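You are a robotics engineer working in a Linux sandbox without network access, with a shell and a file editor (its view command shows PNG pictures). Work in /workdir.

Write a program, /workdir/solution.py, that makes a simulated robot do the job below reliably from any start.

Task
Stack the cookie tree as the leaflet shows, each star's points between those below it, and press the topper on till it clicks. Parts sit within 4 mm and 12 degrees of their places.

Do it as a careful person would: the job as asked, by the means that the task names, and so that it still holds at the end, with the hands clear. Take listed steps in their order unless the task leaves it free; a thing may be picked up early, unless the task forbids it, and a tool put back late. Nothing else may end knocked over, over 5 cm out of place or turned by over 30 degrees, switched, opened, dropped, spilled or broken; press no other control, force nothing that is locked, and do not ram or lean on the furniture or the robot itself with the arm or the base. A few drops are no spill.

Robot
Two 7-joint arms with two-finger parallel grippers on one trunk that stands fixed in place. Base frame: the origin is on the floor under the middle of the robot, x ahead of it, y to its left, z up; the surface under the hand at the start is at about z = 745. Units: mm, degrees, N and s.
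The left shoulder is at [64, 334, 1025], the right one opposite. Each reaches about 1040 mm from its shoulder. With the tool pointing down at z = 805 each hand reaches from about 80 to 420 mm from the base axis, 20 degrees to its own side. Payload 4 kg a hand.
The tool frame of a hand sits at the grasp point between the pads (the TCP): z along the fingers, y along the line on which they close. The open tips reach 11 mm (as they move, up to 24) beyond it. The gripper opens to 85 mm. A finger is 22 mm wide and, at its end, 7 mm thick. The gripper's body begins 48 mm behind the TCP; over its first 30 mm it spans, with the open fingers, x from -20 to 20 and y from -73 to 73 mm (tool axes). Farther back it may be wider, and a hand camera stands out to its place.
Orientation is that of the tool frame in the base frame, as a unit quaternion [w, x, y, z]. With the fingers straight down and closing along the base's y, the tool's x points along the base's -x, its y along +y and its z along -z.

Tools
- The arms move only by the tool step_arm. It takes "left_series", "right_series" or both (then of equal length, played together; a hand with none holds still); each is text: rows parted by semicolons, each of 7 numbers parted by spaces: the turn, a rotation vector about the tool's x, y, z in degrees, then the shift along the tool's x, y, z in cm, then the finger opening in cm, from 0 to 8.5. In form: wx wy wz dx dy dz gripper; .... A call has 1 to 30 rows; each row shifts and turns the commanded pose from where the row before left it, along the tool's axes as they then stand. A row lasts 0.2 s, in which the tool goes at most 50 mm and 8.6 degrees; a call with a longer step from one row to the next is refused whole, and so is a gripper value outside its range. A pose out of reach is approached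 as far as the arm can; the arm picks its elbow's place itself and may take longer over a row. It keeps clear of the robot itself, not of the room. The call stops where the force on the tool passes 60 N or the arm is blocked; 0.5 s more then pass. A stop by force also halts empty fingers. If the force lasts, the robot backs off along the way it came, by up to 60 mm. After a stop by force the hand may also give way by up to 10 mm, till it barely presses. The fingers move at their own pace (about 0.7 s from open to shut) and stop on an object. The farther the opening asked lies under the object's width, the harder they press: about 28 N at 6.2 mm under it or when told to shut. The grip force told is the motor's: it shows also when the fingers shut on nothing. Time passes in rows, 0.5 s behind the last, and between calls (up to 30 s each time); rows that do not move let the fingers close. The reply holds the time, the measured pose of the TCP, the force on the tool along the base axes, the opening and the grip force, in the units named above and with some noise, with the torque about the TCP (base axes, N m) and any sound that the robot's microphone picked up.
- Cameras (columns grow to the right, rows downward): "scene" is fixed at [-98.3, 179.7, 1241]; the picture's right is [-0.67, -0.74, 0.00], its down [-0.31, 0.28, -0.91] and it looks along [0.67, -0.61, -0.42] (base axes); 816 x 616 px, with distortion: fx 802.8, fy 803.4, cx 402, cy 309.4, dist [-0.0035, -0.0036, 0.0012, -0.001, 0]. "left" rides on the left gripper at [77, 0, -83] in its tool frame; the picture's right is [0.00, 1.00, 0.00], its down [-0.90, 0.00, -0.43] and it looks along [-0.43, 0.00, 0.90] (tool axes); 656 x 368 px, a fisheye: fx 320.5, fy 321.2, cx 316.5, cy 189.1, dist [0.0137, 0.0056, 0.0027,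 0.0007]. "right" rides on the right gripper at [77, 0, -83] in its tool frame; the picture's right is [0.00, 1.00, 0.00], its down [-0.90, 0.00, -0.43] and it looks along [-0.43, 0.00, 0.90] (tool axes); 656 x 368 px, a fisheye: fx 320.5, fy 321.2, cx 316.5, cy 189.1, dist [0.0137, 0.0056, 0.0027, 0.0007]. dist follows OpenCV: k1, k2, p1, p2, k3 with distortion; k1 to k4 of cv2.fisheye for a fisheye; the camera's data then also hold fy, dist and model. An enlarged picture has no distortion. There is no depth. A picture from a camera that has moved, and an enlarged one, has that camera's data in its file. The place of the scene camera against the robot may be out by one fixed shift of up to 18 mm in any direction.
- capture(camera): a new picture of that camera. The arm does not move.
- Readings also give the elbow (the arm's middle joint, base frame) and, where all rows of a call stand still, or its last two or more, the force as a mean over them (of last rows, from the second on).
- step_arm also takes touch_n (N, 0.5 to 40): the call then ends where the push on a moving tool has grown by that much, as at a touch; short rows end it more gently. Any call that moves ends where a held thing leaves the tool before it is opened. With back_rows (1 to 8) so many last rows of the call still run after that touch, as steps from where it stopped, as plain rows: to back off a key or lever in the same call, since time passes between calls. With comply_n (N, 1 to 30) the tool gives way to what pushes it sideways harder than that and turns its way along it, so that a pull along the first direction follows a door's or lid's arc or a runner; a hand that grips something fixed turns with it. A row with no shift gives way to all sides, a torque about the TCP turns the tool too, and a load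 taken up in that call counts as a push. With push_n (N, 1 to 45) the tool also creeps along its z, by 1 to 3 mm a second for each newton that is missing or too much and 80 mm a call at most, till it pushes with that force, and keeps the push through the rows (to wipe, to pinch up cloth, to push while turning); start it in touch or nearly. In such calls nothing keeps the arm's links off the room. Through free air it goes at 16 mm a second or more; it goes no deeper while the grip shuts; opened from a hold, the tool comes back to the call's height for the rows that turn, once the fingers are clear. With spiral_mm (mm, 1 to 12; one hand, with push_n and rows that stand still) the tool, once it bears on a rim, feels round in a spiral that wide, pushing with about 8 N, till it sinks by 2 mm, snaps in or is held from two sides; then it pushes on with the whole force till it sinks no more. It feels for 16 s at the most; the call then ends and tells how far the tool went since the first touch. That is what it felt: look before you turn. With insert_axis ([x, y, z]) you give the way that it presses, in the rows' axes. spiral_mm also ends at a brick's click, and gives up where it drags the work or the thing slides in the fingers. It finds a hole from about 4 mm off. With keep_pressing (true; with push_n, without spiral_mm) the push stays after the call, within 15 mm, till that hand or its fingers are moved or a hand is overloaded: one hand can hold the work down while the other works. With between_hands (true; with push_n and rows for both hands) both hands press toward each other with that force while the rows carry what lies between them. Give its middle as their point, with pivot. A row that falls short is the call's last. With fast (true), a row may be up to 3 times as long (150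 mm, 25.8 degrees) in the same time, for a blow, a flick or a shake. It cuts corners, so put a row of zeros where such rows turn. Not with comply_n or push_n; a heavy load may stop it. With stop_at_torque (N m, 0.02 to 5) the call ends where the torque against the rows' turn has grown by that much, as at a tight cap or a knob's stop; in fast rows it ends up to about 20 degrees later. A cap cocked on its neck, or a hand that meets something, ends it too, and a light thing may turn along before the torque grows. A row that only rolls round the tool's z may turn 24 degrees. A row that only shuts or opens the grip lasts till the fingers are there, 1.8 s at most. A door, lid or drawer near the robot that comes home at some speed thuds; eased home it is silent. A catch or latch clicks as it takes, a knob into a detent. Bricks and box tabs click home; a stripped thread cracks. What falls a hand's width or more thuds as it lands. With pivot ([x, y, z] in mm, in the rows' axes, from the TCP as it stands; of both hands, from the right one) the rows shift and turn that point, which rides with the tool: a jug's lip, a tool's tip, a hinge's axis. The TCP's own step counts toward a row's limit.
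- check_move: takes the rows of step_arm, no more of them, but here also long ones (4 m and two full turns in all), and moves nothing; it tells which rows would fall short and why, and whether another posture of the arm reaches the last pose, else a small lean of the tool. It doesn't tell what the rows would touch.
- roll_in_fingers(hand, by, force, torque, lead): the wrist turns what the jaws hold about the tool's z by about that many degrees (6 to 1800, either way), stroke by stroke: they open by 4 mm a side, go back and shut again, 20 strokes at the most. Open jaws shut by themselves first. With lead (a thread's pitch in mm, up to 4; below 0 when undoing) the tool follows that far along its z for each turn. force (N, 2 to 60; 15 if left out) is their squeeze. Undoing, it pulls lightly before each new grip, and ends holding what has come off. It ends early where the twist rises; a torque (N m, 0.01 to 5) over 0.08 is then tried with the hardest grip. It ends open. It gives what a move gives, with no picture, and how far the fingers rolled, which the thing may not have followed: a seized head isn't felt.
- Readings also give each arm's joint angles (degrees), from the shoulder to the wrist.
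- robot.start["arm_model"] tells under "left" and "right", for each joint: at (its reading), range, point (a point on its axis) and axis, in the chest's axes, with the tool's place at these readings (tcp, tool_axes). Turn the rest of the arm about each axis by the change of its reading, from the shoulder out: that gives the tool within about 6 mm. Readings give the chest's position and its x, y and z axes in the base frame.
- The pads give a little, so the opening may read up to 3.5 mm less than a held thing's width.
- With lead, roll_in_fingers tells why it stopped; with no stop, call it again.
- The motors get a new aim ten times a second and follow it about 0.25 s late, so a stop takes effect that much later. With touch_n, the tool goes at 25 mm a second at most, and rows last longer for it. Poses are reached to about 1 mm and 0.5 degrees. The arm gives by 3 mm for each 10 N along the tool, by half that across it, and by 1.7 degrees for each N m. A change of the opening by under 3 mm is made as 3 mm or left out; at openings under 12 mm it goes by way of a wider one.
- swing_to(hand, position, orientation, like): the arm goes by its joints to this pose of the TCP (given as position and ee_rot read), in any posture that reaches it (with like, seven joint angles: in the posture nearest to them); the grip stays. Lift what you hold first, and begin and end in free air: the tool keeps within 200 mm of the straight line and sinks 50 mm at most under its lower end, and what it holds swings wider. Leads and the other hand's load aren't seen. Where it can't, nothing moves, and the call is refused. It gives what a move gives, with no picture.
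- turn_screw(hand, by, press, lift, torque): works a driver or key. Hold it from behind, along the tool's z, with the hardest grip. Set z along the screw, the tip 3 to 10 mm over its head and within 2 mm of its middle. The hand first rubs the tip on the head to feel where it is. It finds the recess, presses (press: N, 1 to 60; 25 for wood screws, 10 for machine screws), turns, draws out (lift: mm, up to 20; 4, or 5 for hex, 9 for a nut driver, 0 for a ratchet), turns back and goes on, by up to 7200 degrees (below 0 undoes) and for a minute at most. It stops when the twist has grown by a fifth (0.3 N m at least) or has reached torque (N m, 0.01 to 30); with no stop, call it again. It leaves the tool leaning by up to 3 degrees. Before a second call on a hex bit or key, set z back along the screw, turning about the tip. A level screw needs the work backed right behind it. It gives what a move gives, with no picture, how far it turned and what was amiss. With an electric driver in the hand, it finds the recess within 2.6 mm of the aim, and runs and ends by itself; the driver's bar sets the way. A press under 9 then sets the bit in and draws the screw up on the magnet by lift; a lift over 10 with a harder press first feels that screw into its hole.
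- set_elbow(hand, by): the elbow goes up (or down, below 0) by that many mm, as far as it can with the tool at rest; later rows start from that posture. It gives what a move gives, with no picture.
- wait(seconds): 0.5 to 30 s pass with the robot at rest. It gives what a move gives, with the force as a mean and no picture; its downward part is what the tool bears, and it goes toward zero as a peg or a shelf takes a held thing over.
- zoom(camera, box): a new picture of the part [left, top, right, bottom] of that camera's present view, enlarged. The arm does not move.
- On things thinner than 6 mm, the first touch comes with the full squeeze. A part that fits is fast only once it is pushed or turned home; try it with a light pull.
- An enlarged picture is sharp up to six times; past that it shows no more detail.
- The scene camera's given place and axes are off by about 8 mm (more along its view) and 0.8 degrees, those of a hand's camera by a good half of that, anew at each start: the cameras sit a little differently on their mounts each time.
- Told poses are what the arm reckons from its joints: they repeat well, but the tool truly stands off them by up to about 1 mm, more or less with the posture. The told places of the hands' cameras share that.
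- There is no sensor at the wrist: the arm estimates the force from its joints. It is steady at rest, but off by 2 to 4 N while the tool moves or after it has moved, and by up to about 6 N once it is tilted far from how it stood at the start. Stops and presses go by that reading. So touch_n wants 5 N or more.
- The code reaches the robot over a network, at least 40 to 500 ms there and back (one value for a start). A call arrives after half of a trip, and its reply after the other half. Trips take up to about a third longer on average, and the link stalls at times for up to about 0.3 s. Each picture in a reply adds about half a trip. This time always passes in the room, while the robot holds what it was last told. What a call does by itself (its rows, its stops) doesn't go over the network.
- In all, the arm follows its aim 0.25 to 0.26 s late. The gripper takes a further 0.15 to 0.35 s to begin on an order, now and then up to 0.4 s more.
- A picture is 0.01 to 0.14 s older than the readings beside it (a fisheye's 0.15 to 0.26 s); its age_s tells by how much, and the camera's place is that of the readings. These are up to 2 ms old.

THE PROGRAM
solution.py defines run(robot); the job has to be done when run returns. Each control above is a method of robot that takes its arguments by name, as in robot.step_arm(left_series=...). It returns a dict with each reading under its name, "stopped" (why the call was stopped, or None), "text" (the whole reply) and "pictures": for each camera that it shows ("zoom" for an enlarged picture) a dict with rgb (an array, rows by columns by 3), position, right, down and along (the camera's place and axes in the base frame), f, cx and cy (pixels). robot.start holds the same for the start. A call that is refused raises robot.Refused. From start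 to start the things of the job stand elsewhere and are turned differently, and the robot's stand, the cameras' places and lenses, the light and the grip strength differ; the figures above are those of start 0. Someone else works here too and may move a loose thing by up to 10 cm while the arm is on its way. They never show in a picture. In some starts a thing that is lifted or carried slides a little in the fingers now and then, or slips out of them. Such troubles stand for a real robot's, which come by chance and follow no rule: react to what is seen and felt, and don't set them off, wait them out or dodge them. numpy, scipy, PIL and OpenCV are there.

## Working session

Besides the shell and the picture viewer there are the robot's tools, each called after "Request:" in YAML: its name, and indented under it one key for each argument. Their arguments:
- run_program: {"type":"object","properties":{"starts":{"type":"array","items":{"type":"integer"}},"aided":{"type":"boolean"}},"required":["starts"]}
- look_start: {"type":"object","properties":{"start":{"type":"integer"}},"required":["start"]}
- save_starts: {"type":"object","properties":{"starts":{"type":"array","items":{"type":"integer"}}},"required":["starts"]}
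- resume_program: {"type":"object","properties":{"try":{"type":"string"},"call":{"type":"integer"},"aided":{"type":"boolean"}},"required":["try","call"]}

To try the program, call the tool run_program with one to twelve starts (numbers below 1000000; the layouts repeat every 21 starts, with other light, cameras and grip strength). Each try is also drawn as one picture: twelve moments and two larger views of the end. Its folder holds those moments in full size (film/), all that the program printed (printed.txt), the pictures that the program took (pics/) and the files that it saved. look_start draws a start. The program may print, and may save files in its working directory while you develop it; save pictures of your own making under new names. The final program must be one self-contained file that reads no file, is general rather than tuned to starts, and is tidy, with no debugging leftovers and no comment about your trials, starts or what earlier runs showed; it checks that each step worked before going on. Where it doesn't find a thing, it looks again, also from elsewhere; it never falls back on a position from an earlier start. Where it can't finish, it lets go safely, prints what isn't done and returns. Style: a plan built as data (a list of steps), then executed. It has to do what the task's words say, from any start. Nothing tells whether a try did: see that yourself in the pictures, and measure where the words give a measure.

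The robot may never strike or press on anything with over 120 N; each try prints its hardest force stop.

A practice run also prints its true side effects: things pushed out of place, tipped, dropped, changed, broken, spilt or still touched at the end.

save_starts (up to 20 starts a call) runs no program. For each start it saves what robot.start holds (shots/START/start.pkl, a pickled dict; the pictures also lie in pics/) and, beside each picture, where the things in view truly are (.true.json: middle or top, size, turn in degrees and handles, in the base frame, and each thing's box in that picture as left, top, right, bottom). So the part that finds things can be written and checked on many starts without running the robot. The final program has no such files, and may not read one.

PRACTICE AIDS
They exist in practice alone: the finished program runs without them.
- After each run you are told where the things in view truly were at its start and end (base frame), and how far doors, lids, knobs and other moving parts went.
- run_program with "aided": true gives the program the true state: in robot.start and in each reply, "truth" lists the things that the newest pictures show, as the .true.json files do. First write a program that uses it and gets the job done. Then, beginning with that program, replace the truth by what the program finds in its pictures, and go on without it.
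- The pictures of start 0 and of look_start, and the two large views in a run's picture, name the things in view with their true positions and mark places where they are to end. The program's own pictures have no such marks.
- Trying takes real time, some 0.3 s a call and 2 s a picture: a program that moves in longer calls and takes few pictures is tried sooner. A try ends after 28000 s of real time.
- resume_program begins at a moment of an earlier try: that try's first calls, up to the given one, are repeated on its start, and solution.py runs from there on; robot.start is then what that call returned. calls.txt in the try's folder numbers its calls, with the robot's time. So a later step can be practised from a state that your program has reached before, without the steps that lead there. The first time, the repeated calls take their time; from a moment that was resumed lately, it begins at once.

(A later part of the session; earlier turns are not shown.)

```bash
cd /workdir && cat src/e_arm.py src/f_scene.py
```

```text
# ---------------------------------------------------------------- the arm and its camera

SHOULDER = np.array([60., -335., 1025.])
UPPER_ARM, FOREARM, WRIST_TO_TCP = 420., 314., 309.5

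Posture = namedtuple('Posture', 'span bearing bend roll')


class Trouble(Exception):
    """Something did not go as it should; the step may be tried again."""


def posture(hand):
    """How the right arm, with its elbow up, stands to bring the hand to this pose."""
    wrist = placed(hand, UP * -WRIST_TO_TCP) - SHOULDER
    span, along = length(wrist), unit(wrist)
    cosine = min(1, (UPPER_ARM ** 2 + span ** 2 - FOREARM ** 2) / (2 * UPPER_ARM * span))
    elbow = UPPER_ARM * (cosine * along + np.sqrt(1 - cosine ** 2) * unit(UP - along * along[2]))
    forearm = unit(wrist - elbow) @ hand[:3, :3]
    return Posture(span, bearing(wrist), np.degrees(np.arccos(forearm[2])), bearing(forearm))


def strain(hand):
    """0 for an easy pose of the right arm; from 1 on a joint is too near its limit."""
    span, _, bend, roll = posture(hand)
    return max(0, (span - 660) / 60, (330 - span) / 65, (bend - 95) / 17, (28 - bend) / 18, (abs(roll) - 140) / 28)


def swing_between(start, goal):
    """The turn about the vertical from one pose to the other that keeps the wrist off its end stop."""
    before, after = posture(start), posture(goal)
    expected = after.roll - before.roll + after.bearing - before.bearing
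    return expected + wrap(yaw_of(goal) - yaw_of(start) - expected)


def way(start, goal, swing=0, stride=40, twist=8):
    """Poses along the straight line to the goal, turning about the vertical by `swing` and for the rest."""
    rest = turn_vector((turn(UP * swing) @ start[:3, :3]).T @ goal[:3, :3])
    count = int(max(apart(start, goal) / stride, (abs(swing) + length(rest)) / twist)) + 1
    return [pose(start[:3, 3] + share * (goal - start)[:3, 3], turn(UP * swing * share) @ start[:3, :3] @ turn(rest * share))
            for share in np.arange(1, count + 1) / count]


class Arm:
    """One arm, moved through poses. `hand` is where it is, `aim` where it was last sent."""

    def __init__(self, robot, side):
        self.robot, self.side = robot, side
        self.read(robot.start)
        self.aim, self.grip = self.hand, WIDE_OPEN

    def read(self, reply):
        axes = Rotation.from_quat(np.roll(reply[f'{self.side}_ee_rot'], -1)).as_matrix()
        self.hand = pose(reply[f'{self.side}_position'], axes)
        self.opening = reply[f'{self.side}_opening']
        self.heard = str(reply.get('heard', ''))

    def series(self, poses):
        steps = [inverse(before) @ after for before, after in zip([self.aim, *poses], poses)]
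        rows = [(*turn_vector(step[:3, :3]), *step[:3, 3] / 10, self.grip / 10) for step in steps]
        return {f'{self.side}_series': '; '.join(' '.join(f'{value:.4f}' for value in row) for row in rows)}

    def follow(self, poses, **options):
        """Runs through the poses, and tells why if it did not get to their end."""
        for first in range(0, len(poses), 30):
            batch = poses[first:first + 30]
            reply = self.robot.step_arm(**self.series(batch), **options)
            self.read(reply)
            if reply['stopped'] or apart(self.hand, batch[-1]) > 4:
                self.aim = self.hand
                return reply['stopped'] or 'the arm fell short'
            self.aim = blend(batch[-1], self.hand, .25)
        return None

    def move(self, *poses, **options):
        stopped = self.follow([*poses, poses[-1]], **options)
        if stopped:
            raise Trouble(stopped)

    def glide(self, goal, stride=25):
        self.move(*way(self.aim, goal, stride=stride, twist=5))

    def feel(self, goal, force=8, stride=10):
        """Goes to the goal slowly, and tells whether a touch ended the move early."""
        return bool(self.follow(way(self.aim, goal, stride=stride, twist=2) + [goal], touch_n=force))

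        self.grip = min(opening, WIDE_OPEN)
        self.follow([self.aim])

    def press(self, force):
        self.follow([self.aim] * 6, push_n=force)
        self.aim = self.hand

    def reaches(self, poses):
        thinned = poses[::-1][::len(poses) // 12 + 1][::-1]
        return 'fall short' not in self.robot.check_move(**self.series(thinned))['text']


class Camera:
    """The camera on an arm's hand; `correction` takes its told pose to its true one."""

    def __init__(self, arm):
        self.arm, self.picture = arm, arm.robot.start['pictures'][arm.side]
        self.told_mount, self.count = inverse(arm.hand) @ self.told(self.picture), 0
        self.correction = np.eye(4)

    @staticmethod
    def told(picture):
        axes = np.column_stack([picture[name] for name in ('right', 'down', 'along')])
        return pose(picture['position'], Rotation.from_matrix(axes).as_matrix())

    @property
    def mount(self):
        return self.told_mount @ self.correction

    def view(self, picture):
        told = self.told(picture)
        self.count += 1
        self.told_mount = blend(self.told_mount, inverse(self.arm.hand) @ told, 1 / self.count)
        return View(picture, told, self.correction, told @ inverse(self.told_mount), self.arm.opening)

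    def capture(self):
        return self.view(self.arm.robot.capture(camera=self.arm.side)['pictures'][self.arm.side])

    def zoom(self, points, margin):
        """An enlarged picture of the points and of `margin` mm around them."""
        lens, middle = Lens(self.picture, self.arm.hand @ self.mount), np.mean(points, 0)
        pixels = lens.project(points)
        half = max(55, np.ptp(pixels, axis=0).max() / 2 + margin * lens.pixels_per_mm(middle))
        half = np.minimum(half, lens.size / 2)
        centre = np.clip((pixels.min(0) + pixels.max(0)) / 2, half, lens.size - half)
        box = [int(value) for value in (*(centre - half), *(centre + half))]
        return self.view(self.arm.robot.zoom(camera=self.arm.side, box=box)['pictures']['zoom'])

    def facing(self, point, axes, distance):
        """The hand's pose, in these axes, that has the point in the middle of the picture."""
        return pose(point - axes @ placed(self.mount, UP * distance), axes)


# ---------------------------------------------------------------- what stands where, and room for the hand

SAFE_HEIGHT = TIP_HEIGHT + 20
MARGINS = {12: 0, 7: 1, 4: 2.5, 2: 5}


class Relief:
    """The height of what stands on each square mm of the table, everything widened by a margin."""
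    CORNER, SIZE = np.array([0, -1400]), np.array([1200, 1900])

    def __init__(self, solids, margin):
        self.heights = np.full(self.SIZE[::-1], TABLE, np.float32)
        for solid in sorted(solids, key=lambda solid: solid[:, 2].max()):
            hull, top = cv2.convexHull(self.cells(solid)), float(solid[:, 2].max())
            cv2.fillConvexPoly(self.heights, hull, top)
            cv2.polylines(self.heights, [hull], True, top, 2 * margin)

    def cells(self, points):
        return (points[:, :2] - self.CORNER).round().clip(0, self.SIZE - 1).astype(np.int32)

    def under(self, points):
        columns, rows = self.cells(points).T
        return self.heights[rows, columns]

    def room(self, points):
        """How far the points could sink before one of them touches something."""
        return (points[:, 2] - self.under(points)).min()

    def hides(self, point, eye):
        return self.room(point + unit(eye - point) * np.arange(0, length(eye - point), 2)[:, None]) < 0


class Scene:
    """The fixtures, the parts stacked so far and the loose parts, as they were last seen."""

    def __init__(self):
        self.tip = self.leaflet = None
        self.boards, self.loose, self.tree = [], [], []

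    @property
    def stacked_height(self):
        return sum(part.kind.height for part in self.tree)

    def seat(self, kind, yaw):
        """Where a part of this kind comes to lie as the next one on the dowel."""
        return upright(self.tip + UP * (self.stacked_height + kind.foot - DOWEL_LENGTH), yaw)

    def seat_yaws(self, kind):
        """Stars go between the points below. For the others this puts the fingers where there is room."""
        stars = [yaw_of(part.frame) for part in self.tree if part.kind.radius > MINT.radius]
        if not stars:
            first = yaw_of(self.leaflet) + 90
        elif kind is TOPPER:
            first = stars[0]
        else:
            first = stars[-1] + (0 if kind is MINT else 30)
        return first + np.arange(0, 360, 60)

    def move_tree(self, tip):
        for part in self.tree:
            part.frame = shifted(part.frame, tip - self.tip)
        self.tip = tip

    def tall_solids(self, without=None):
        solids = [solid for part in self.tree + self.loose if part is not without for solid in part.solids]
        if self.tip is not None:
            solids += [circle(4, 0, 12) + self.tip, *[placed(self.leaflet, strip) for strip in LEAFLET_STRIPS]]
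        return solids

    def relief(self, margin, without=None):
        solids = [placed(board, BOARD.solids[0]) for board in self.boards]
        if self.tip is not None:
            solids.append(circle(STAND_RADIUS, -DOWEL_LENGTH) + self.tip)
        return Relief(solids + self.tall_solids(without), margin)


class Planner:
    """Rates poses of the hand by the room around it and by the strain on the arm."""

    def __init__(self, scene, without=None):
        self.reliefs = {margin: scene.relief(margin, without) for margin in MARGINS}

    def cost(self, hand, grip):
        """Infinite unless the hand can come down to this pose from above and work its fingers there."""
        if hand[2, 2] > -.3:
            return np.inf
        effort = max(strain(hand), strain(raised(hand, SAFE_HEIGHT + 50)))
        if effort >= 1:
            return np.inf
        points = placed(hand, hand_points(grip.width, min(grip.width + FINGER_GAP, WIDE_OPEN)))
        crowding = next((cost for margin, cost in MARGINS.items() if self.reliefs[margin].room(points) > .7), np.inf)
        return crowding + 3 * effort + abs(wrap(posture(hand).roll + 120)) / 100

    def placings(self, scene, kind, grip, held):
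        """Cost and seat of each way to put the part, held so, on the tree; the best first."""
        seats = [scene.seat(kind, yaw) for yaw in scene.seat_yaws(kind)]
        rated = [(self.cost(seat @ inverse(held), grip), seat) for seat in seats]
        return sorted([option for option in rated if option[0] < np.inf], key=lambda option: option[0])


def grasps(scene, kind):
    """The ways (part, its frame as the grip needs it, grip) to take a part of this kind; the best first."""
    planner, options = Planner(scene), []
    costs = [min([cost for cost, _ in planner.placings(scene, kind, grip, inverse(grip.hand))], default=50)
             for grip in kind.grips]
    for part in [part for part in scene.loose if part.kind is kind]:
        planner = Planner(scene, without=part)
        for frame in [part.frame @ symmetry for symmetry in kind.turns]:
            options += [(planner.cost(frame @ grip.hand, grip) + grip.cost + cost, part, frame, grip)
                        for grip, cost in zip(kind.grips, costs)]
    return [option[1:] for option in sorted(options, key=lambda option: option[0]) if option[0] < np.inf]
```

```bash
cd /workdir && cat src/g_job.py
```

```text
# ---------------------------------------------------------------- the job

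PARKED = pose((350, 330, 1100), pointing(0, 0))
SURVEY = [pose(position, pointing(azimuth, tilt)) for position, azimuth, tilt in (
    ((370, -450, 1020), 5, 0), ((370, -790, 1020), 0, 0), ((580, -760, 1040), 0, 18),
    ((610, -450, 1040), 10, 15), ((590, -110, 1040), 35, 15), ((380, -120, 1020), 50, 0))]
CALIBRATION = [(40, (0, 0, 130)), (40, (10, 55, 70)), (40, (10, -55, 70)), (40, (50, 0, 70)),
               (130, (20, 0, 80)), (220, (20, 0, 80))]
CLEAR_SIGHT = .6


class Job:
    def __init__(self, robot):
        self.left, self.arm = Arm(robot, 'left'), Arm(robot, 'right')
        self.camera, self.scene = Camera(self.arm), Scene()
        self.part = self.grip = self.held = None
        self.surveys = 0

    # ---- getting about

    def body(self):
        """Points of the hand and of what it holds, in the tool frame."""
        points = [hand_points(self.arm.grip)]
        if self.part:
            points += [placed(self.held, solid) for solid in self.part.kind.solids]
        return np.vstack(points)

    def route(self, goal):
        """The ways up, across above everything, and down to the goal."""
        start, swing = self.arm.aim, swing_between(self.arm.aim, goal)
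        relief, body = self.scene.relief(15), self.body()
        floor = TABLE if apart(start, goal) < 130 and abs(swing) < 15 else SAFE_HEIGHT
        height = -np.inf
        for step in [start, *way(start, goal, swing, stride=15, twist=5)]:
            points = placed(step, body)
            height = max(height, step[2, 3] - min(relief.room(points) - 10, points[:, 2].min() - floor))
        above, beyond = raised(start, height), raised(goal, height)
        stride, twist = (25, 6) if self.part else (40, 8)
        return way(start, above, stride=stride), way(above, beyond, swing, stride, twist), way(beyond, goal)

    def travel(self, goal):
        up, across, _ = self.route(goal)
        self.arm.move(*up, up[-1], *across)
        if apart(across[-1], goal) > .5 and self.arm.feel(goal, stride=20):
            raise Trouble('something was in the way of the hand')

    def can_reach(self, goal):
        return self.arm.reaches([step for leg in self.route(goal) for step in leg])

    def rise(self):
        lowest = placed(self.arm.aim, self.body())[:, 2].min()
        self.arm.follow(way(self.arm.aim, shifted(self.arm.aim, UP * max(0, SAFE_HEIGHT + 40 - lowest)), stride=20))

    def park_left_arm(self):
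        above = raised(self.left.aim, 1060)
        self.left.move(*way(self.left.aim, above), *way(above, PARKED))

    # ---- looking

    def survey(self):
        """Wide pictures of the whole table, each time from slightly other places."""
        offset = heading(130 * self.surveys) * min(self.surveys, 1) * 25
        self.surveys += 1
        views = []
        for hand in SURVEY:
            self.travel(shifted(hand, offset))
            views.append(self.camera.capture())
        return views

    def find_fixtures(self, views):
        stand, leaflet = find_stand(views), find_leaflet(views)
        if min(stand.support, leaflet.support) < .25:
            raise Trouble('the stand or the leaflet was not found')
        self.scene.leaflet = leaflet.frame
        self.scene.boards = [board.frame for board in find_boards(views) if board.support > .25]
        self.scene.move_tree(stand.frame[:3, 3])

    def calibrate_camera(self):
        """Looks at the giant star from six sides to learn how the camera sits on the hand."""
        views, giant = self.survey(), STARS[0]
        self.find_fixtures(views)
        spots = distinct([spot for view in views for spot in star_spots(view)], 45)
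        if not spots:
            raise Trouble('no star was found')
        middle, close_ups = spots[0] - UP * 11, []
        self.scene.loose = [Part(giant, pose(middle))]
        for azimuth, offset in CALIBRATION:
            azimuth += bearing(middle - SHOULDER)
            hand = pose(placed(upright(middle + UP * 5, azimuth), offset), pointing(azimuth, 0))
            self.travel(shifted(hand, UP * max(0, 15 - self.scene.relief(30).room(placed(hand, self.body())))))
            close_ups.append(self.camera.zoom(middle + circle(giant.radius, 11, 12), 18))
        rough = locate(giant.shape, [shifted(rest, middle) for rest in giant.rests], close_ups[:1], 25, tilt=2).frame
        correction = calibrate(giant.shape, upright([*rough[:2, 3], middle[2]], yaw_of(rough)), close_ups)
        if correction is None:
            raise Trouble('the pictures of the giant star do not agree')
        self.camera.correction, self.scene.loose = correction, []

    def vantages(self, point):
        """Two poses of the hand above everything that show the point from different sides."""
        relief, options = self.scene.relief(10), []
        for azimuth, tilt in grid(range(20, 350, 25), (0, 15, 30)):
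            hand = self.camera.facing(point, pointing(azimuth + bearing(point - SHOULDER), tilt), 100)
            eye = placed(hand, self.camera.mount[:3, 3])
            lowest = placed(hand, self.body())[:, 2].min()
            hand = shifted(hand, (eye - point) * (SAFE_HEIGHT + 1 - lowest) / (eye - point)[2])
            eye = placed(hand, self.camera.mount[:3, 3])
            if strain(hand) < 1 and relief.room(placed(hand, self.body())) > 15:
                hidden = relief.hides(point + unit(eye - point) * 45, eye)
                options.append((strain(hand) + tilt / 30 + abs(swing_between(self.arm.aim, hand)) / 150 + 5 * hidden, hand, eye))
        options.sort(key=lambda option: option[0])
        others = [hand for _, hand, eye in options if length(eye - options[0][2]) > 90]
        return [options[0][1], others[0]] if others else []

    def inspect(self, point, kinds):
        """Looks closely at a spot, and gives the part that lies there if it is of one of the kinds."""
        views, size = [], max(kind.radius for kind in kinds)
        for hand in self.vantages(point):
            self.travel(hand)
            views.append(self.camera.zoom(point + circle(size, 0, 12), 22))
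        if not views:
            return None
        ground = np.append(point[:2], self.scene.relief(1).under(point[None]))
        fits = [locate(kind.shape, [shifted(rest, ground) for rest in kind.rests], views, 22) for kind in kinds]
        kind, fit = max(zip(kinds, fits), key=lambda pair: pair[1].support)
        return Part(kind, settled(kind.shape, fit, views).frame) if fit.support > CLEAR_SIGHT else None

    def missing(self, kinds):
        """Those of the kinds, each as often as it is still needed, that are not on the tree nor known to lie about."""
        needed = [kind.name for kind in STACK]
        for part in self.scene.tree + self.scene.loose:
            needed.remove(part.kind.name)
        return [kind for kind in kinds if kind.name in needed]

    def map_table(self):
        """Finds the fixtures and all loose parts. Parts that still show where they were are kept."""
        views, known = self.survey(), self.scene.loose
        self.find_fixtures(views)
        self.scene.loose = []
        for spots_in, kinds, gap in ((star_spots, STARS, 45), (topper_spots, [TOPPER], 35), (mint_spots, [MINT], 18)):
            cover = Relief(self.scene.tall_solids(), 3)
            spots = [(score * (.5 if cover.hides(point, view.eye) else 1), point) for view in views for score, point in spots_in(view)]
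            for point in distinct(spots, gap)[:12]:
                wanted = self.missing(kinds)
                if not wanted:
                    break
                still = [part for part in known if part.kind.name in [kind.name for kind in wanted] and length((part.frame[:3, 3] - point)[:2]) < 6]
                part = still[0] if still else self.inspect(point, wanted)
                if part and all(apart(part.frame, other.frame) > 11 for other in self.scene.loose + self.scene.tree):
                    self.scene.loose.append(part)

    def look_at(self, kind, frame, margin):
        return self.camera.zoom(placed(frame, np.vstack(kind.solids)), margin)

    def check_hold(self):
        """Measures how the part sits in the fingers now, and gives the picture that showed it."""
        kind = self.part.kind
        view = self.look_at(kind, self.arm.hand @ self.held, 10)
        guess, axes = view.hand @ self.held, view.hand[:3, :3]
        fit = refine(kind.shape, guess, [view], [1, 1, 1, 1, 1.5, 1], axes)
        if fit.support < .8:
            pivoted = [view.hand @ pose(axes=turn(Y * angle)) @ self.held for angle in range(-30, 31, 5)]
            slid = sorted((slide(kind.shape, guess, view, 10, level=False) for guess in pivoted), key=lambda fit: -fit.support)
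            fit = best([fit, *[refine(kind.shape, guess.frame, [view], [6, 2, 6, 2, 6, 2], axes, (3, 2, 1.2, .7, .5)) for guess in slid[:3]]])
        if fit.support < .5 or abs(self.arm.opening - self.grip.width) > 5:
            raise Trouble(f'the {kind.name} is not in the fingers')
        self.held = inverse(view.hand) @ fit.frame
        return view

    def find_dowel(self, hand):
        """Measures the dowel's tip from two places beside the given pose of the hand."""
        shown = min(40, DOWEL_LENGTH - self.scene.stacked_height - 4)
        views = []
        for side in (1, -1):
            self.travel(shifted(hand, hand[:3, 1] * side * 30))
            views.append(self.camera.zoom(self.scene.tip - np.outer([0, shown], UP), 16))
        fit = locate(dowel_shape(shown), [pose(self.scene.tip)], views, 14, tilt=.2)
        if fit.support < .5 or abs(fit.frame[2, 3] - TIP_HEIGHT) > 4:
            raise Trouble('the dowel is not where it was')
        self.scene.move_tree(fit.frame[:3, 3])

    # ---- handling the parts

    def pick(self, kind):
        part, frame, grip = next((option for option in grasps(self.scene, kind)[:12]
                                  if self.can_reach(option[1] @ option[2].hand)), (None,) * 3)
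        if part is None:
            raise Trouble(f'no {kind.name} was found that the hand can take')
        self.scene.loose.remove(part)
        self.arm.grip = min(grip.width + FINGER_GAP, WIDE_OPEN)
        hand, relief = frame @ grip.hand, self.scene.relief(15)
        aside = max((shifted(hand, UP * 80 + hand[:3, 1] * side) for side in (-30, 30)),
                    key=lambda frame: min(relief.room(placed(frame, self.body())), 20) - strain(frame))
        self.travel(aside)
        views = [self.look_at(kind, frame, 14)]
        frame = self.follow_up(kind, frame, views, 10)
        self.arm.glide(shifted(frame @ grip.hand, UP * 80))
        if self.arm.feel(shifted(frame @ grip.hand, UP * 6), force=6):
            raise Trouble(f'the hand met something on its way to the {kind.name}')
        views.append(self.look_at(kind, frame, 8))
        frame = self.follow_up(kind, frame, views, 4)
        self.arm.feel(frame @ grip.hand, force=6, stride=3)
        self.arm.set_grip(grip.width - grip.squeeze)
        self.part, self.grip, self.held = part, grip, inverse(self.arm.hand) @ frame
        self.arm.glide(shifted(self.arm.aim, UP * 20), stride=7)
        self.check_hold()

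    def follow_up(self, kind, frame, views, reach):
        """The pose of a part that the newest of the views must show near `frame`."""
        seen = slide(kind.shape, frame, views[-1], reach).frame
        fit = refine(kind.shape, seen, views, [2, 2, 1.5, 2, 2, 4], reaches=(3, 2, 1.2, .7, .5))
        if fit.support < CLEAR_SIGHT:
            raise Trouble(f'the {kind.name} is not where it was')
        return settled(kind.shape, fit, views).frame

    def over(self, seat, height):
        """The hand's pose that holds the part in line with its seat, its underside so high above the tip."""
        position = self.scene.tip + UP * (height + self.part.kind.foot)
        return pose(position, seat[:3, :3]) @ inverse(self.held)

    def bring_to_dowel(self):
        """Lines the part up just above the dowel, and gives the seat that it is bound for."""
        placings = Planner(self.scene).placings(self.scene, self.part.kind, self.grip, self.held)
        seat = next((seat for _, seat in placings if self.can_reach(self.over(seat, 60))), None)
        if seat is None:
            raise Trouble(f'the {self.part.kind.name} cannot go on the dowel as it is held')
        self.find_dowel(self.over(seat, 60))
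        self.arm.glide(self.over(seat, 20))
        self.check_hold()
        self.arm.glide(self.over(seat, 4), stride=8)
        return seat

    def thread(self, seat):
        """Lowers the part down the dowel in stages, looking after each whether it still sits well."""
        bottom = self.scene.stacked_height + .5 - DOWEL_LENGTH
        for height in np.linspace(-14, bottom, int((-14 - bottom) / 60) + 2):
            touched = self.arm.feel(self.over(seat, height), force=6, stride=5)
            self.check_hold()
            now = self.arm.hand @ self.held
            if apart(now, self.over(seat, height) @ self.held) > 3 or touched and height > bottom:
                raise Trouble(f'the {self.part.kind.name} caught on the dowel')

    def release(self):
        self.arm.set_grip(self.grip.width + FINGER_GAP)
        self.part = None
        self.arm.glide(shifted(self.arm.aim, UP * 12 - self.arm.aim[:3, 2] * 25), stride=10)

    def confirm_seated(self, kind, seat):
        seat = self.scene.seat(kind, yaw_of(seat))
        view = self.look_at(kind, seat, 10)
        fit = refine(kind.shape, slide(kind.shape, seat, view, 3).frame, [view], [1, 1, 1, 1, 1, 5])
        if fit.support < .5 or apart(fit.frame, seat) > 3.5 or lean(fit.frame) > 6:
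            raise Trouble(f'the {kind.name} is not on its seat')
        self.scene.tree.append(Part(kind, self.scene.seat(kind, yaw_of(fit.frame))))

    def stack(self, kind):
        self.pick(kind)
        seat = self.bring_to_dowel()
        self.thread(seat)
        self.release()
        self.confirm_seated(kind, seat)

    def press_on(self, kind):
        self.pick(kind)
        seat = self.bring_to_dowel()
        self.arm.feel(self.over(seat, -16), force=6, stride=3)
        if (self.arm.hand @ self.held)[2, 3] > self.scene.tip[2] - 9:
            raise Trouble('the topper missed the dowel')
        for force in (24, 32):
            self.arm.press(force)
            if 'snap' in self.arm.heard or 'click' in self.arm.heard:
                break
        else:
            raise Trouble('the topper did not click')
        self.release()
        self.confirm_seated(kind, seat)

    def set_down(self):
        """Lays what the hand holds on a free patch of the table."""
        self.arm.set_grip(WIDE_OPEN)
        self.part = None

    def recover(self):
        self.rise()
        if self.part:
            self.set_down()
        self.arm.set_grip(WIDE_OPEN)

    def clear_hands(self):
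        self.rise()
        self.travel(SURVEY[0])


# ---------------------------------------------------------------- the plan

Step = namedtuple('Step', 'what action arguments')

STACK = [kind for star in STARS for kind in (star, MINT)] + [TOPPER]
PLAN = [
    Step('park the left arm', Job.park_left_arm, ()),
    Step('calibrate the camera', Job.calibrate_camera, ()),
    Step('find the parts', Job.map_table, ()),
    *[Step(f'stack part {number}, the {kind.name}', Job.stack, (kind,)) for number, kind in enumerate(STACK[:-1], 1)],
    Step('press the topper on', Job.press_on, (TOPPER,)),
    Step('clear the hands', Job.clear_hands, ()),
]
TRIES = 3


def carry_out(job, step):
    for attempt in range(TRIES):
        try:
            if attempt:
                job.recover()
                if step.arguments:
                    job.map_table()
            step.action(job, *step.arguments)
            return True
        except Trouble as trouble:
            print(f'{step.what}: {trouble}')
    return False


def run(robot):
    job = Job(robot)
    for number, step in enumerate(PLAN):
        if not carry_out(job, step):
            job.recover()
            print('Not done:', '; '.join(step.what for step in PLAN[number:]))
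            return
    print('The cookie tree is done.')
```

```bash
cd /workdir && cat dev/hooks.py dev/lib2.py dev/x1.py; ls dev runs
```

```text
# ======== dev hooks
import sys, os, time, pickle, traceback
np.set_printoptions(precision=1, suppress=True, linewidth=220)
_S = dict(t=0, n=0, pic=0, truth=None, call=0)
def _log(*a): print(f"[{_S['t']:6.1f} c{_S['call']}]", *a, file=_S['f'], flush=True)
def _fr(f): return None if f is None else f"{f[:3,3]} y{yaw_of(f):.1f} l{lean(f):.1f}"
def _draw(view, shape, frame, tag):
    im = view.colour[..., ::-1].astype(np.uint8).copy()
    if frame is not None:
        for p in visible_outline(shape, frame, view)[1]: cv2.circle(im, tuple(np.round(p * 16).astype(int)), 16, (255, 255, 0), -1, cv2.LINE_AA, 4)
    cv2.putText(im, tag, (4, im.shape[0] - 8), 0, .8, (255, 255, 255), 2)
    cv2.imwrite(f'o{view.index:03d}.jpg', im)
class _Robot:
    def __init__(s, r): s.r = r; s.start = r.start; s.Refused = r.Refused
    def __getattr__(s, name):
        def call(**k):
            r = getattr(s.r, name)(**k); _S['call'] += 1
            _S['t'] = r.get('time_s', _S['t']); _S['truth'] = r.get('truth') or _S['truth']
            if name == 'check_move':
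                if 'short' in r['text']: _log('  check_move', r['text'][:300])
            elif 'right_position' in r:
                o = {a: b for a, b in k.items() if 'series' not in a}
                _log('   .', name, sum(v.count(';') + 1 for a, v in k.items() if 'series' in a), o or '', r['right_position'], 'F', r['right_wrist_force'], 'op', r['right_opening'], r['right_grip_force'], 'q', [round(q) for q in r['right_joint angles']], r.get('heard') or '', 'STOP ' + r['stopped'] if r['stopped'] else '')
            return r
        return call
def _wrap(owner, name, after=None, before=None):
    f = globals()[name] if owner is None else getattr(owner, name)
    def g(*a, **k):
        if before: before(*a, **k)
        r = f(*a, **k)
        if after: after(r, *a, **k)
        return r
    if owner is None: globals()[name] = g
    else: setattr(owner, name, g)
def _true(frame, name=''):
    T = [t for t in _S['truth'] or [] if name in t['name'] and 'board' not in t['name']]
    if not T or frame is None: return ''
    t = min(T, key=lambda t: length(frame[:3, 3] - t['centre'])); return f"| {t['name'][:9]} {t['centre']} y{t['yaw']} t{t['tilt']}"
def _view(v, cam, pic):
    _S['pic'] += 1; v.index = _S['pic']; _S['views'].append((v.index, v.hand, cam.correction, cam.arm.opening, _S['truth']))
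def _refine(fit, shape, guess, views, *a, **k):
    for v in views:
        if fit.support >= getattr(v, 'bestsup', (0, None))[0] - .1 or v.bestsup[1] != [w.index for w in views]:
            v.bestsup = fit.support, [w.index for w in views]; _S['pend'][v.index] = (v, shape, fit)
    _S['last'] = fit
def _flush():
    for i, (v, shape, fit) in _S['pend'].items(): _draw(v, shape, fit.frame, f'{i} {fit.support:.2f}')
    _S['pend'] = {}
_wrap(Camera, 'view', _view); _wrap(None, 'refine', _refine); _wrap(Arm, 'follow', before=lambda *a, **k: _flush())
_wrap(None, 'locate', lambda r, sh, g, views, *a, **k: _log('  locate', type(sh).__name__, [v.index for v in views], f'{r.support:.2f}', _fr(r.frame)))
_wrap(None, 'calibrate', lambda r, *a: _log('calibration', None if r is None else (r[:3, 3], turn_vector(r[:3, :3]))))
_wrap(None, 'find_stand', lambda r, *a: _log('stand', f'{r.support:.2f}', _fr(r.frame)))
_wrap(None, 'find_leaflet', lambda r, *a: _log('leaflet', f'{r.support:.2f}', _fr(r.frame)))
_wrap(None, 'find_boards', lambda r, *a: _log('boards', [(round(float(b.support), 2), _fr(b.frame)) for b in r]))
_wrap(None, 'grasps', lambda r, sc, kind: _log('grasps', kind.name, len(r), r and (_fr(r[0][1]), 'hand', _fr(r[0][1] @ r[0][2].hand), 'cost', r[0][2].cost)))
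_wrap(Job, 'inspect', lambda r, j, p, kinds: _log('inspect', p, r and (r.kind.name, _fr(r.frame)), r and _true(r.frame)))
_wrap(Job, 'follow_up', lambda r, j, kind, fr, views, reach: _log('follow_up', [v.index for v in views], f"{_S['last'].support:.2f}", _fr(r), 'moved', (r - fr)[:3, 3], _true(r)))
def _hold(r, j):
    d = j.held @ inverse(_S['held']); w = r.hand @ j.held
    _log('hold', r.index, f"{_S['last'].support:.2f}", 'change', (j.held - _S['held'])[:3, 3], turn_vector(d[:3, :3]), 'vs plan', (j.held - inverse(j.grip.hand))[:3, 3], 'world', _fr(w), _true(w))
_wrap(Job, 'check_hold', _hold, lambda j: _S.update(held=j.held))
_wrap(Job, 'find_dowel', lambda r, j, h: _log('dowel', j.scene.tip, 'hand', _fr(h), _true(pose(j.scene.tip), 'marble')))
_wrap(Job, 'confirm_seated', lambda r, j, kind, seat: _log('SEATED', kind.name, _S['pic'], f"{_S['last'].support:.2f}", (_S['last'].frame - j.scene.tree[-1].frame)[:3, 3], f"dyaw {wrap(yaw_of(_S['last'].frame) - yaw_of(seat)):.1f}", _true(_S['last'].frame)))
_wrap(None, 'carry_out', before=lambda j, s: _log('=====', s.what, f"(real {time.time() - _S['t0']:.0f})"))
_wrap(Trouble, '__init__', before=lambda s, m: _log('TROUBLE', m, 'pic', _S['pic'], 'last fit', _S.get('last') and (round(float(_S['last'].support), 2), _fr(_S['last'].frame))))
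_run = run
def run(robot):
    _S.update(f=open('log.txt', 'w'), t0=time.time(), views=[], pend={})
    try: _run(_Robot(robot))
    except Exception: _log(traceback.format_exc()); raise
    finally: _flush(); pickle.dump(_S['views'], open('views.pkl', 'wb'))
exec(open('/workdir/dev/lib.py').read())
class Run:
    def __init__(s,d):
        s.d=d; s.rec={r[0]:r for r in pickle.load(open(d+'/views.pkl','rb'))}; s.files=[f for f in sorted(glob.glob(d+'/pics/*.png')) if '/000_' not in f]
        s.log=open(d+'/log.txt').read().splitlines()
    def view(s,i):
        _,hand,C,op,T=s.rec[i]; c=loadpic(s.files[i-1]); v=View(c,told(c),C,hand,op); v.index=i; v.truth=T; return v

def run(robot):
    _S.update(f=open('log.txt', 'w'), t0=time.time(), views=[], pend={})
    j = Job(_Robot(robot)); j.park_left_arm(); j.camera.correction = nudged(np.eye(4), np.array([1.6, 2.6, 1, .4, 0, -.1])); j.camera.count = 0
    T = robot.start['truth']
    for kind, p, yaw in ((STARS[0], (571.3, -190.2, 761), 29.9), (STARS[2], (693.3, -245.5, 761), 55.9), (STARS[5], (687, -740, 761), -25), (MINT, (448, -482, 751), 50)):
        f = upright(p, yaw); g = kind.grips[0]; j.arm.grip = g.width + 15
        j.travel(shifted(f @ g.hand, UP * 80)); v = [j.look_at(kind, f, 14)]; f = j.follow_up(kind, f, v, 10)
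        j.arm.feel(f @ g.hand); j.look_at(kind, f, 8)
        for sq in (0, 7):
            j.arm.set_grip(g.width - sq + (2 if sq == 0 else 0)); robot.wait(seconds=1); j.look_at(kind, f, 8)
        j.arm.set_grip(g.width + 15); j.look_at(kind, f, 8); j.rise()
    pickle.dump(_S['views'], open('views.pkl', 'wb'))
dev:
base.py
cal.pkl
e1.py
e10.py
e2.py
e3.py
e4.py
e5.py
e6.py
e7.py
e8.py
e9.py
hooks.py
lib.py
lib2.py
meas.py
sheet.py
t1.py
t10.py
t11.py
t12.py
t13.py
t14.py
t15.py
t2.py
t3.py
t4.py
t5.py
t5b.py
t6.py
t7.py
t8.py
t9.py
x1.py

runs:
003_start0
004_start0
005_start0
006_start0
007_start0
008_start1
008_start14
008_start17
008_start5
008_start9
009_start0
009_start3
009_start6
010_start0
010_start21
011_start12
011_start15
011_start18
011_start19
011_start2
011_start26
011_start3
011_start35
011_start38
011_start7
012_start2
013_start2
014_start0
014_start9
015_start0
```

```bash
cd /workdir && cat dev/lib.py dev/t13.py dev/t15.py dev/sheet.py; ls runs/014_start0 runs/015_start0; grep -v '   \. ' runs/014_start0/log.txt | cut -c1-200 | sed -n 1,60p
```

```text
import sys,json,pickle,glob,os,time
sys.path.insert(0,'/workdir/dev')
for _f in sorted(glob.glob('/workdir/src/*.py')): exec(compile(open(_f).read(),_f,'exec'))
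from sheet import sheet
np.set_printoptions(precision=2,suppress=True,linewidth=200)
_a=np.arcsin(.43)
MOUNT0=pose([77,0,-84.1],np.array([[0,1,0],[-np.cos(_a),0,-np.sin(_a)],[-np.sin(_a),0,np.cos(_a)]]).T)
def loadpic(f):
    c=json.load(open(f[:-4]+'.json')); c['rgb']=cv2.imread(f)[...,::-1].copy(); return c
def told(c):
    u,_,v=np.linalg.svd(np.column_stack([c['right'],c['down'],c['along']])); return pose(c['position'],u@v)
def load(f,mount=MOUNT0,opening=85,correction=None):
    c=loadpic(f); hand=told(c)@inverse(MOUNT0)
    v=View(c,told(c),inverse(MOUNT0)@mount if correction is None else correction,hand,opening); v.file=f; return v
def records(run):
    rec=pickle.load(open(run+'/rec.pkl','rb')); fs=[f for f in sorted(glob.glob(run+'/pics/*.png')) if '/000_' not in f]
    return [(t,r,f) for (t,r),f in zip(rec,fs)]
def draw(view,items,k=1):
    im=cv2.resize(view.colour[...,::-1].astype(np.uint8),None,fx=k,fy=k,interpolation=cv2.INTER_CUBIC)
    for it in items:
        shape,frame=it[:2]; col=it[2] if len(it)>2 else (255,255,0)
        if frame is None: continue
        _,px,n=visible_outline(shape,frame,view)
        for p in px: cv2.circle(im,tuple(np.round(((p+.5)*k-.5)*16).astype(int)),14,col,-1,cv2.LINE_AA,4)
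    return im
exec(open('/workdir/dev/lib2.py').read())
import re
from scipy.optimize import least_squares
def sets(dirs):
    for d in dirs:
        r=Run(d); kind=None
        for l in r.log:
            m=re.search(r'=====.*the (\w+) star',l)
            if '=====' in l: kind=m and [k for k in STARS if m[1] in k.name][0]; cur=None
            if not kind: continue
            m=re.search(r'follow_up \[(\d+), (\d+)\] \S+ \[(.*?)\] y(\S+)',l)
            if m: cur=dict(kind=kind,run=r,F=upright([float(x) for x in m[3].split()],float(m[4])),pair=[r.view(int(m[1])),r.view(int(m[2]))],holds=[]); 
            m=re.search(r'hold (\d+) .*world \[(.*?)\] y(\S+) l(\S+)',l)
            if m and cur and float(m[4])<3 and len(cur['holds'])<2:
                cur['holds'].append((r.view(int(m[1])),upright([float(x) for x in m[2].split()],float(m[3]))))
                if len(cur['holds'])==2: yield cur
if __name__=='__main__':
  ims=[]
  for c in sets(sys.argv[1:]):
    sh=c['kind'].shape; F=refine(sh,c['F'],c['pair'],[2,2,2,2,2,2]); out=f"{c['kind'].name} {F.support:.2f} {F.frame[:3,3]} l{lean(F.frame):.1f}"
    for v,g in [(v,F.frame) for v in c['pair']]:
        f=refine(sh,g,[v],[9,9,9,3,3,3]); out+=f" | {(f.frame-F.frame)[:3,3]@unit(g[:3,3]-v.eye):.1f} l{lean(f.frame):.1f}"
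    H=inverse(shifted(c['pair'][1].hand,-UP*6))@F.frame
    for v,g in c['holds']:
        f=refine(sh,g,[v],[9,9,9,3,3,3]); out+=f" | hold {(f.frame-v.hand@H)[:3,3]@v.camera[:3,:3]} l{lean(f.frame):.1f}"
    ims.append(draw(v,[(sh,f.frame),(sh.marks[0],f.frame)],2)[400:1100,300:1000])
    print(out)
  sheet(ims[:4],'pics/a.png',2,700)
exec(open('/workdir/dev/lib2.py').read())
r=Run('runs/015_start0'); ims=[]
for n,(kind,p,yaw) in enumerate(((STARS[0], (571.3, -190.2, 761), 29.9), (STARS[2], (693.3, -245.5, 761), 55.9), (STARS[5], (687, -740, 761), -25), (MINT, (448, -482, 751), 50))):
    V=[r.view(5*n+i) for i in range(1,6)]; F=locate(kind.shape,[upright(p,yaw)],V[:2],5).frame
    for v in V[1:]:
        f=refine(kind.shape,F,[v],[9,9,9,3,3,3]); print(kind.name,r.rec[v.index][3],f'{f.support:.2f}',(f.frame-F)[:3,3]@v.camera[:3,:3],lean(f.frame).round(1),v.hand[:3,3])
    a=V[2].colour.mean(2); H=np.array([[V[2].focal[0]/V[3].focal[0],0,0],[0,V[2].focal[1]/V[3].focal[1],0]]); H[:,2]=V[2].middle-H[:,:2]@V[3].middle
    b=cv2.warpAffine(V[3].colour.mean(2),H,a.shape[::-1]); ims.append((np.dstack([a,a,b])*1.8).clip(0,255).astype(np.uint8))
sheet(ims,'pics/a.png',2,900)
import sys,cv2,numpy as np,glob
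def sheet(files,out,cols=4,w=480,h=None):
    h=h or w
    ims=[]
    for f in files:
        im=cv2.imread(f) if isinstance(f,str) else f
        s=min(w/im.shape[1],h/im.shape[0]); im=cv2.resize(im,None,fx=s,fy=s,interpolation=cv2.INTER_AREA if s<1 else cv2.INTER_CUBIC)
        c=np.zeros((h,w,3),np.uint8); c[:im.shape[0],:im.shape[1]]=im[:h,:w]
        if isinstance(f,str): cv2.putText(c,f.split('/')[-1][:-4],(4,14),0,.5,(255,255,0))
        ims.append(c)
    while len(ims)%cols: ims.append(np.zeros((h,w,3),np.uint8))
    cv2.imwrite(out,np.vstack([np.hstack(ims[i:i+cols]) for i in range(0,len(ims),cols)]))
if __name__=='__main__':
    sheet(sys.argv[4:],sys.argv[1],int(sys.argv[2]),int(sys.argv[3]))
runs/014_start0:
calls.txt
film
film.png
log.txt
o001.jpg
o002.jpg
o003.jpg
o004.jpg
o005.jpg
o006.jpg
o007.jpg
o008.jpg
o009.jpg
o010.jpg
o011.jpg
o012.jpg
o013.jpg
o014.jpg
o015.jpg
o016.jpg
o017.jpg
o018.jpg
o019.jpg
o020.jpg
o021.jpg
o022.jpg
o023.jpg
o024.jpg
o025.jpg
o026.jpg
o027.jpg
o028.jpg
o029.jpg
o030.jpg
o031.jpg
o032.jpg
o033.jpg
o034.jpg
o035.jpg
o036.jpg
o037.jpg
o038.jpg
o039.jpg
o040.jpg
o041.jpg
o042.jpg
o043.jpg
o044.jpg
o045.jpg
o046.jpg
o047.jpg
o048.jpg
o049.jpg
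o050.jpg
o051.jpg
o052.jpg
o053.jpg
o054.jpg
o055.jpg
o056.jpg
o057.jpg
o058.jpg
o059.jpg
o060.jpg
o061.jpg
o062.jpg
o063.jpg
o064.jpg
o065.jpg
o066.jpg
o067.jpg
o068.jpg
o069.jpg
o070.jpg
o071.jpg
o072.jpg
o073.jpg
o074.jpg
o075.jpg
o076.jpg
o077.jpg
o078.jpg
o079.jpg
o080.jpg
o081.jpg
o082.jpg
o083.jpg
o084.jpg
o085.jpg
o086.jpg
o087.jpg
o088.jpg
o089.jpg
o090.jpg
o091.jpg
o092.jpg
o093.jpg
o094.jpg
o095.jpg
o096.jpg
o097.jpg
o098.jpg
o099.jpg
o100.jpg
o101.jpg
o102.jpg
o103.jpg
o104.jpg
o105.jpg
o106.jpg
o107.jpg
o108.jpg
o109.jpg
o110.jpg
o111.jpg
o112.jpg
o113.jpg
o114.jpg
o115.jpg
o116.jpg
o117.jpg
o118.jpg
o119.jpg
o120.jpg
o121.jpg
o122.jpg
o123.jpg
o124.jpg
o125.jpg
o126.jpg
o127.jpg
o128.jpg
pics
printed.txt
solution.py
views.pkl

runs/015_start0:
calls.txt
film
film.png
log.txt
o001.jpg
o006.jpg
o011.jpg
o016.jpg
pics
printed.txt
solution.py
views.pkl
[   0.0 c0] ===== park the left arm (real 0)
[   4.0 c1] ===== calibrate the camera (real 5)
[  20.7 c13] stand 0.73 [ 618.5 -439.   918.8] y0.0 l0.0
[  20.7 c13] leaflet 0.86 [ 782.  -457.1  747.4] y2.4 l28.2
[  20.7 c13] boards [(0.62, '[ 625.8 -678.4  749.8] y89.8 l0.0'), (0.56, '[ 627.1 -199.2  749.8] y89.6 l0.0')]
[  53.5 c28]   locate Icing [7] 0.97 [ 572.2 -192.4  761.1] y29.9 l0.2
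[  53.5 c28]   locate Icing [7] 0.97 [ 572.2 -192.4  761.1] y29.9 l0.2
[  53.5 c28]   locate Icing [8] 0.96 [ 572. -193.  761.] y29.9 l0.3
[  53.5 c28]   locate Icing [9] 0.96 [ 571.6 -192.3  760.7] y30.0 l0.1
[  53.5 c28]   locate Icing [10] 0.97 [ 572.  -193.   760.7] y29.9 l0.0
[  53.5 c28]   locate Icing [11] 0.95 [ 573.6 -190.1  760.8] y29.9 l0.6
[  53.5 c28]   locate Icing [12] 0.97 [ 571.3 -188.6  760.5] y29.9 l0.4
[  53.5 c28] calibration (array([1.6, 2.6, 1. ]), array([ 0.4, -0. , -0.1]))
[  53.5 c28] ===== find the parts (real 106)
[  77.2 c41] stand 0.73 [ 619.6 -437.5  919.1] y-0.0 l0.0
[  77.2 c41] leaflet 0.83 [ 782.2 -455.9  747.2] y2.4 l28.9
[  77.2 c41] boards [(0.59, '[ 625.6 -677.   749.7] y89.7 l0.0'), (0.53, '[ 626.8 -197.8  749.8] y89.8 l0.0')]
[  85.0 c45]   locate Icing [19, 20] 0.96 [ 571.7 -190.2  760.8] y29.9 l0.2
[  85.0 c45]   locate Icing [19, 20] 0.30 [ 576.1 -190.   758.2] y30.2 l4.9
[  85.0 c45]   locate Icing [19, 20] 0.25 [ 571.5 -191.7  774.7] y30.4 l0.7
[  85.0 c45]   locate Icing [19, 20] 0.20 [ 571.2 -191.7  780.9] y30.9 l1.4
[  85.0 c45]   locate Icing [19, 20] 0.18 [ 571.  -191.8  786.9] y30.8 l3.0
[  85.0 c45]   locate Icing [19, 20] 0.17 [ 580.9 -208.1  764.6] y27.9 l1.7
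[  85.0 c45] inspect [ 568.2 -192.6  772. ] ('giant star', '[ 571.7 -190.2  760.8] y29.9 l0.0') | giant sta [572.0, -190.0, 766.0] y-90.0 t0
[  93.3 c49]   locate Icing [21, 22] 0.71 [ 571.3 -679.9  760.8] y42.9 l0.1
[  93.3 c49]   locate Icing [21, 22] 0.27 [ 575.  -679.8  760.8] y44.2 l2.5
[  93.3 c49]   locate Icing [21, 22] 0.26 [ 569.9 -681.3  774.1] y44.0 l0.8
[  93.3 c49]   locate Icing [21, 22] 0.15 [ 581.  -682.   765.1] y42.1 l3.1
[  93.3 c49]   locate Icing [21, 22] 0.14 [ 559.  -678.3  719.8] y44.8 l2.0
[  93.3 c49] inspect [ 569.2 -682.1  772. ] ('large star', '[ 571.3 -679.9  760.8] y42.9 l0.0') | large sta [572.0, -680.0, 766.0] y-77.0 t0
[ 101.5 c53]   locate Icing [23, 24] 0.78 [ 693.4 -245.5  760.3] y-4.0 l0.8
[ 101.5 c53]   locate Icing [23, 24] 0.28 [ 694.8 -249.6  769. ] y54.2 l10.3
[ 101.5 c53]   locate Icing [23, 24] 0.16 [ 688.7 -243.4  762.4] y55.5 l3.2
[ 101.5 c53]   locate Icing [23, 24] 0.15 [ 692.8 -246.9  780.3] y57.3 l2.9
[ 101.5 c53] inspect [ 692.  -246.4  772. ] ('broad star', '[ 693.5 -245.5  760.2] y-4.0 l0.0') | broad sta [694.0, -245.0, 766.0] y-64.0 t0
[ 111.3 c58]   locate Icing [25, 26] 0.88 [ 692.2 -625.5  761.8] y8.9 l0.4
[ 111.3 c58]   locate Icing [25, 26] 0.26 [ 692.1 -625.3  762.5] y3.0 l1.0
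[ 111.3 c58]   locate Icing [25, 26] 0.21 [ 677.8 -629.1  784. ] y4.6 l7.7
[ 111.3 c58] inspect [ 691.6 -625.7  772. ] ('medium star', '[ 692.3 -625.4  761.7] y9.0 l0.0') | medium st [694.0, -625.0, 766.0] y-51.0 t0
[ 118.8 c62]   locate Icing [27, 28] 0.86 [ 687.3 -130.6  760.3] y21.9 l0.3
[ 118.8 c62]   locate Icing [27, 28] 0.31 [ 691.1 -131.1  759.2] y22.4 l5.5
[ 118.8 c62] inspect [ 685.9 -132.3  772. ] ('small star', '[ 687.2 -130.6  760.3] y21.9 l0.0') | small sta [687.0, -130.0, 766.0] y-38.0 t0
[ 126.0 c66]   locate Icing [29, 30] 0.75 [ 688.7 -740.1  757.8] y34.8 l0.6
[ 126.0 c66] inspect [ 684.4 -741.7  772. ] ('tiny star', '[ 688.4 -740.1  757.9] y35.0 l0.0') | tiny star [687.0, -740.0, 766.0] y-25.0 t0
[ 131.5 c70]   locate Shape [31, 32] 0.55 [ 531.6 -791.1  757.4] y-269.8 l1.4
[ 131.5 c70] inspect [ 526.6 -785.3  780. ] None None
[ 141.2 c75]   locate Mint [33, 34] 0.79 [ 378.  -663.7  751.2] y1.2 l0.7
[ 141.2 c75] inspect [ 377.2 -662.5  753. ] ('mint', '[ 378.  -663.7  751.2] y1.4 l0.0') | ring mint [379.0, -664.0, 751.0] y99.0 t0
[ 150.9 c79]   locate Mint [35, 36] 0.67 [472.8 -25.2 753.1] y0.1 l3.3
[ 150.9 c79] inspect [471.9 -24.4 753. ] ('mint', '[472.8 -25.3 753.4] y0.1 l0.0') | ring mint [472.0, -24.0, 751.0] y108.0 t0
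[ 159.4 c83]   locate Mint [37, 38] 0.74 [ 448.  -482.3  752.3] y1.4 l0.7
[ 159.4 c83] inspect [ 446.3 -482.8  753. ] ('mint', '[ 448.1 -482.3  752.3] y1.8 l0.0') | ring mint [448.0, -482.0, 751.0] y142.0 t0
[ 167.9 c87]   locate Mint [39, 40] 0.80 [ 552.1 -864.5  748.9] y0.2 l1.0
[ 167.9 c87] inspect [ 551.5 -863.2  753. ] ('mint', '[ 552.1 -864.6  748.8] y0.2 l0.0') | ring mint [554.0, -862.0, 751.0] y-73.0 t0
[ 176.4 c91]   locate Mint [41, 42] 0.76 [ 512.8 -390.4  751.2] y1.3 l1.4
[ 176.4 c91] inspect [ 514.3 -388.3  753. ] ('mint', '[ 512.8 -390.4  751.2] y1.6 l0.0') | ring mint [514.0, -390.0, 751.0] y92.0 t0
[ 184.0 c95]   locate Mint [43, 44] 0.48 [ 616.8 -199.8  763.7] y40.5 l92.0
[ 184.0 c95] inspect [ 620.8 -176.2  753. ] None None
[ 192.3 c99]   locate Mint [45, 46] 0.64 [ 797.1 -782.   749.7] y0.5 l3.9
[ 192.3 c99] inspect [ 796.4 -781.2  753. ] ('mint', '[ 797.1 -781.9  750.3] y0.5 l0.0') | ring mint [798.0, -780.0, 751.0] y-16.0 t0
```

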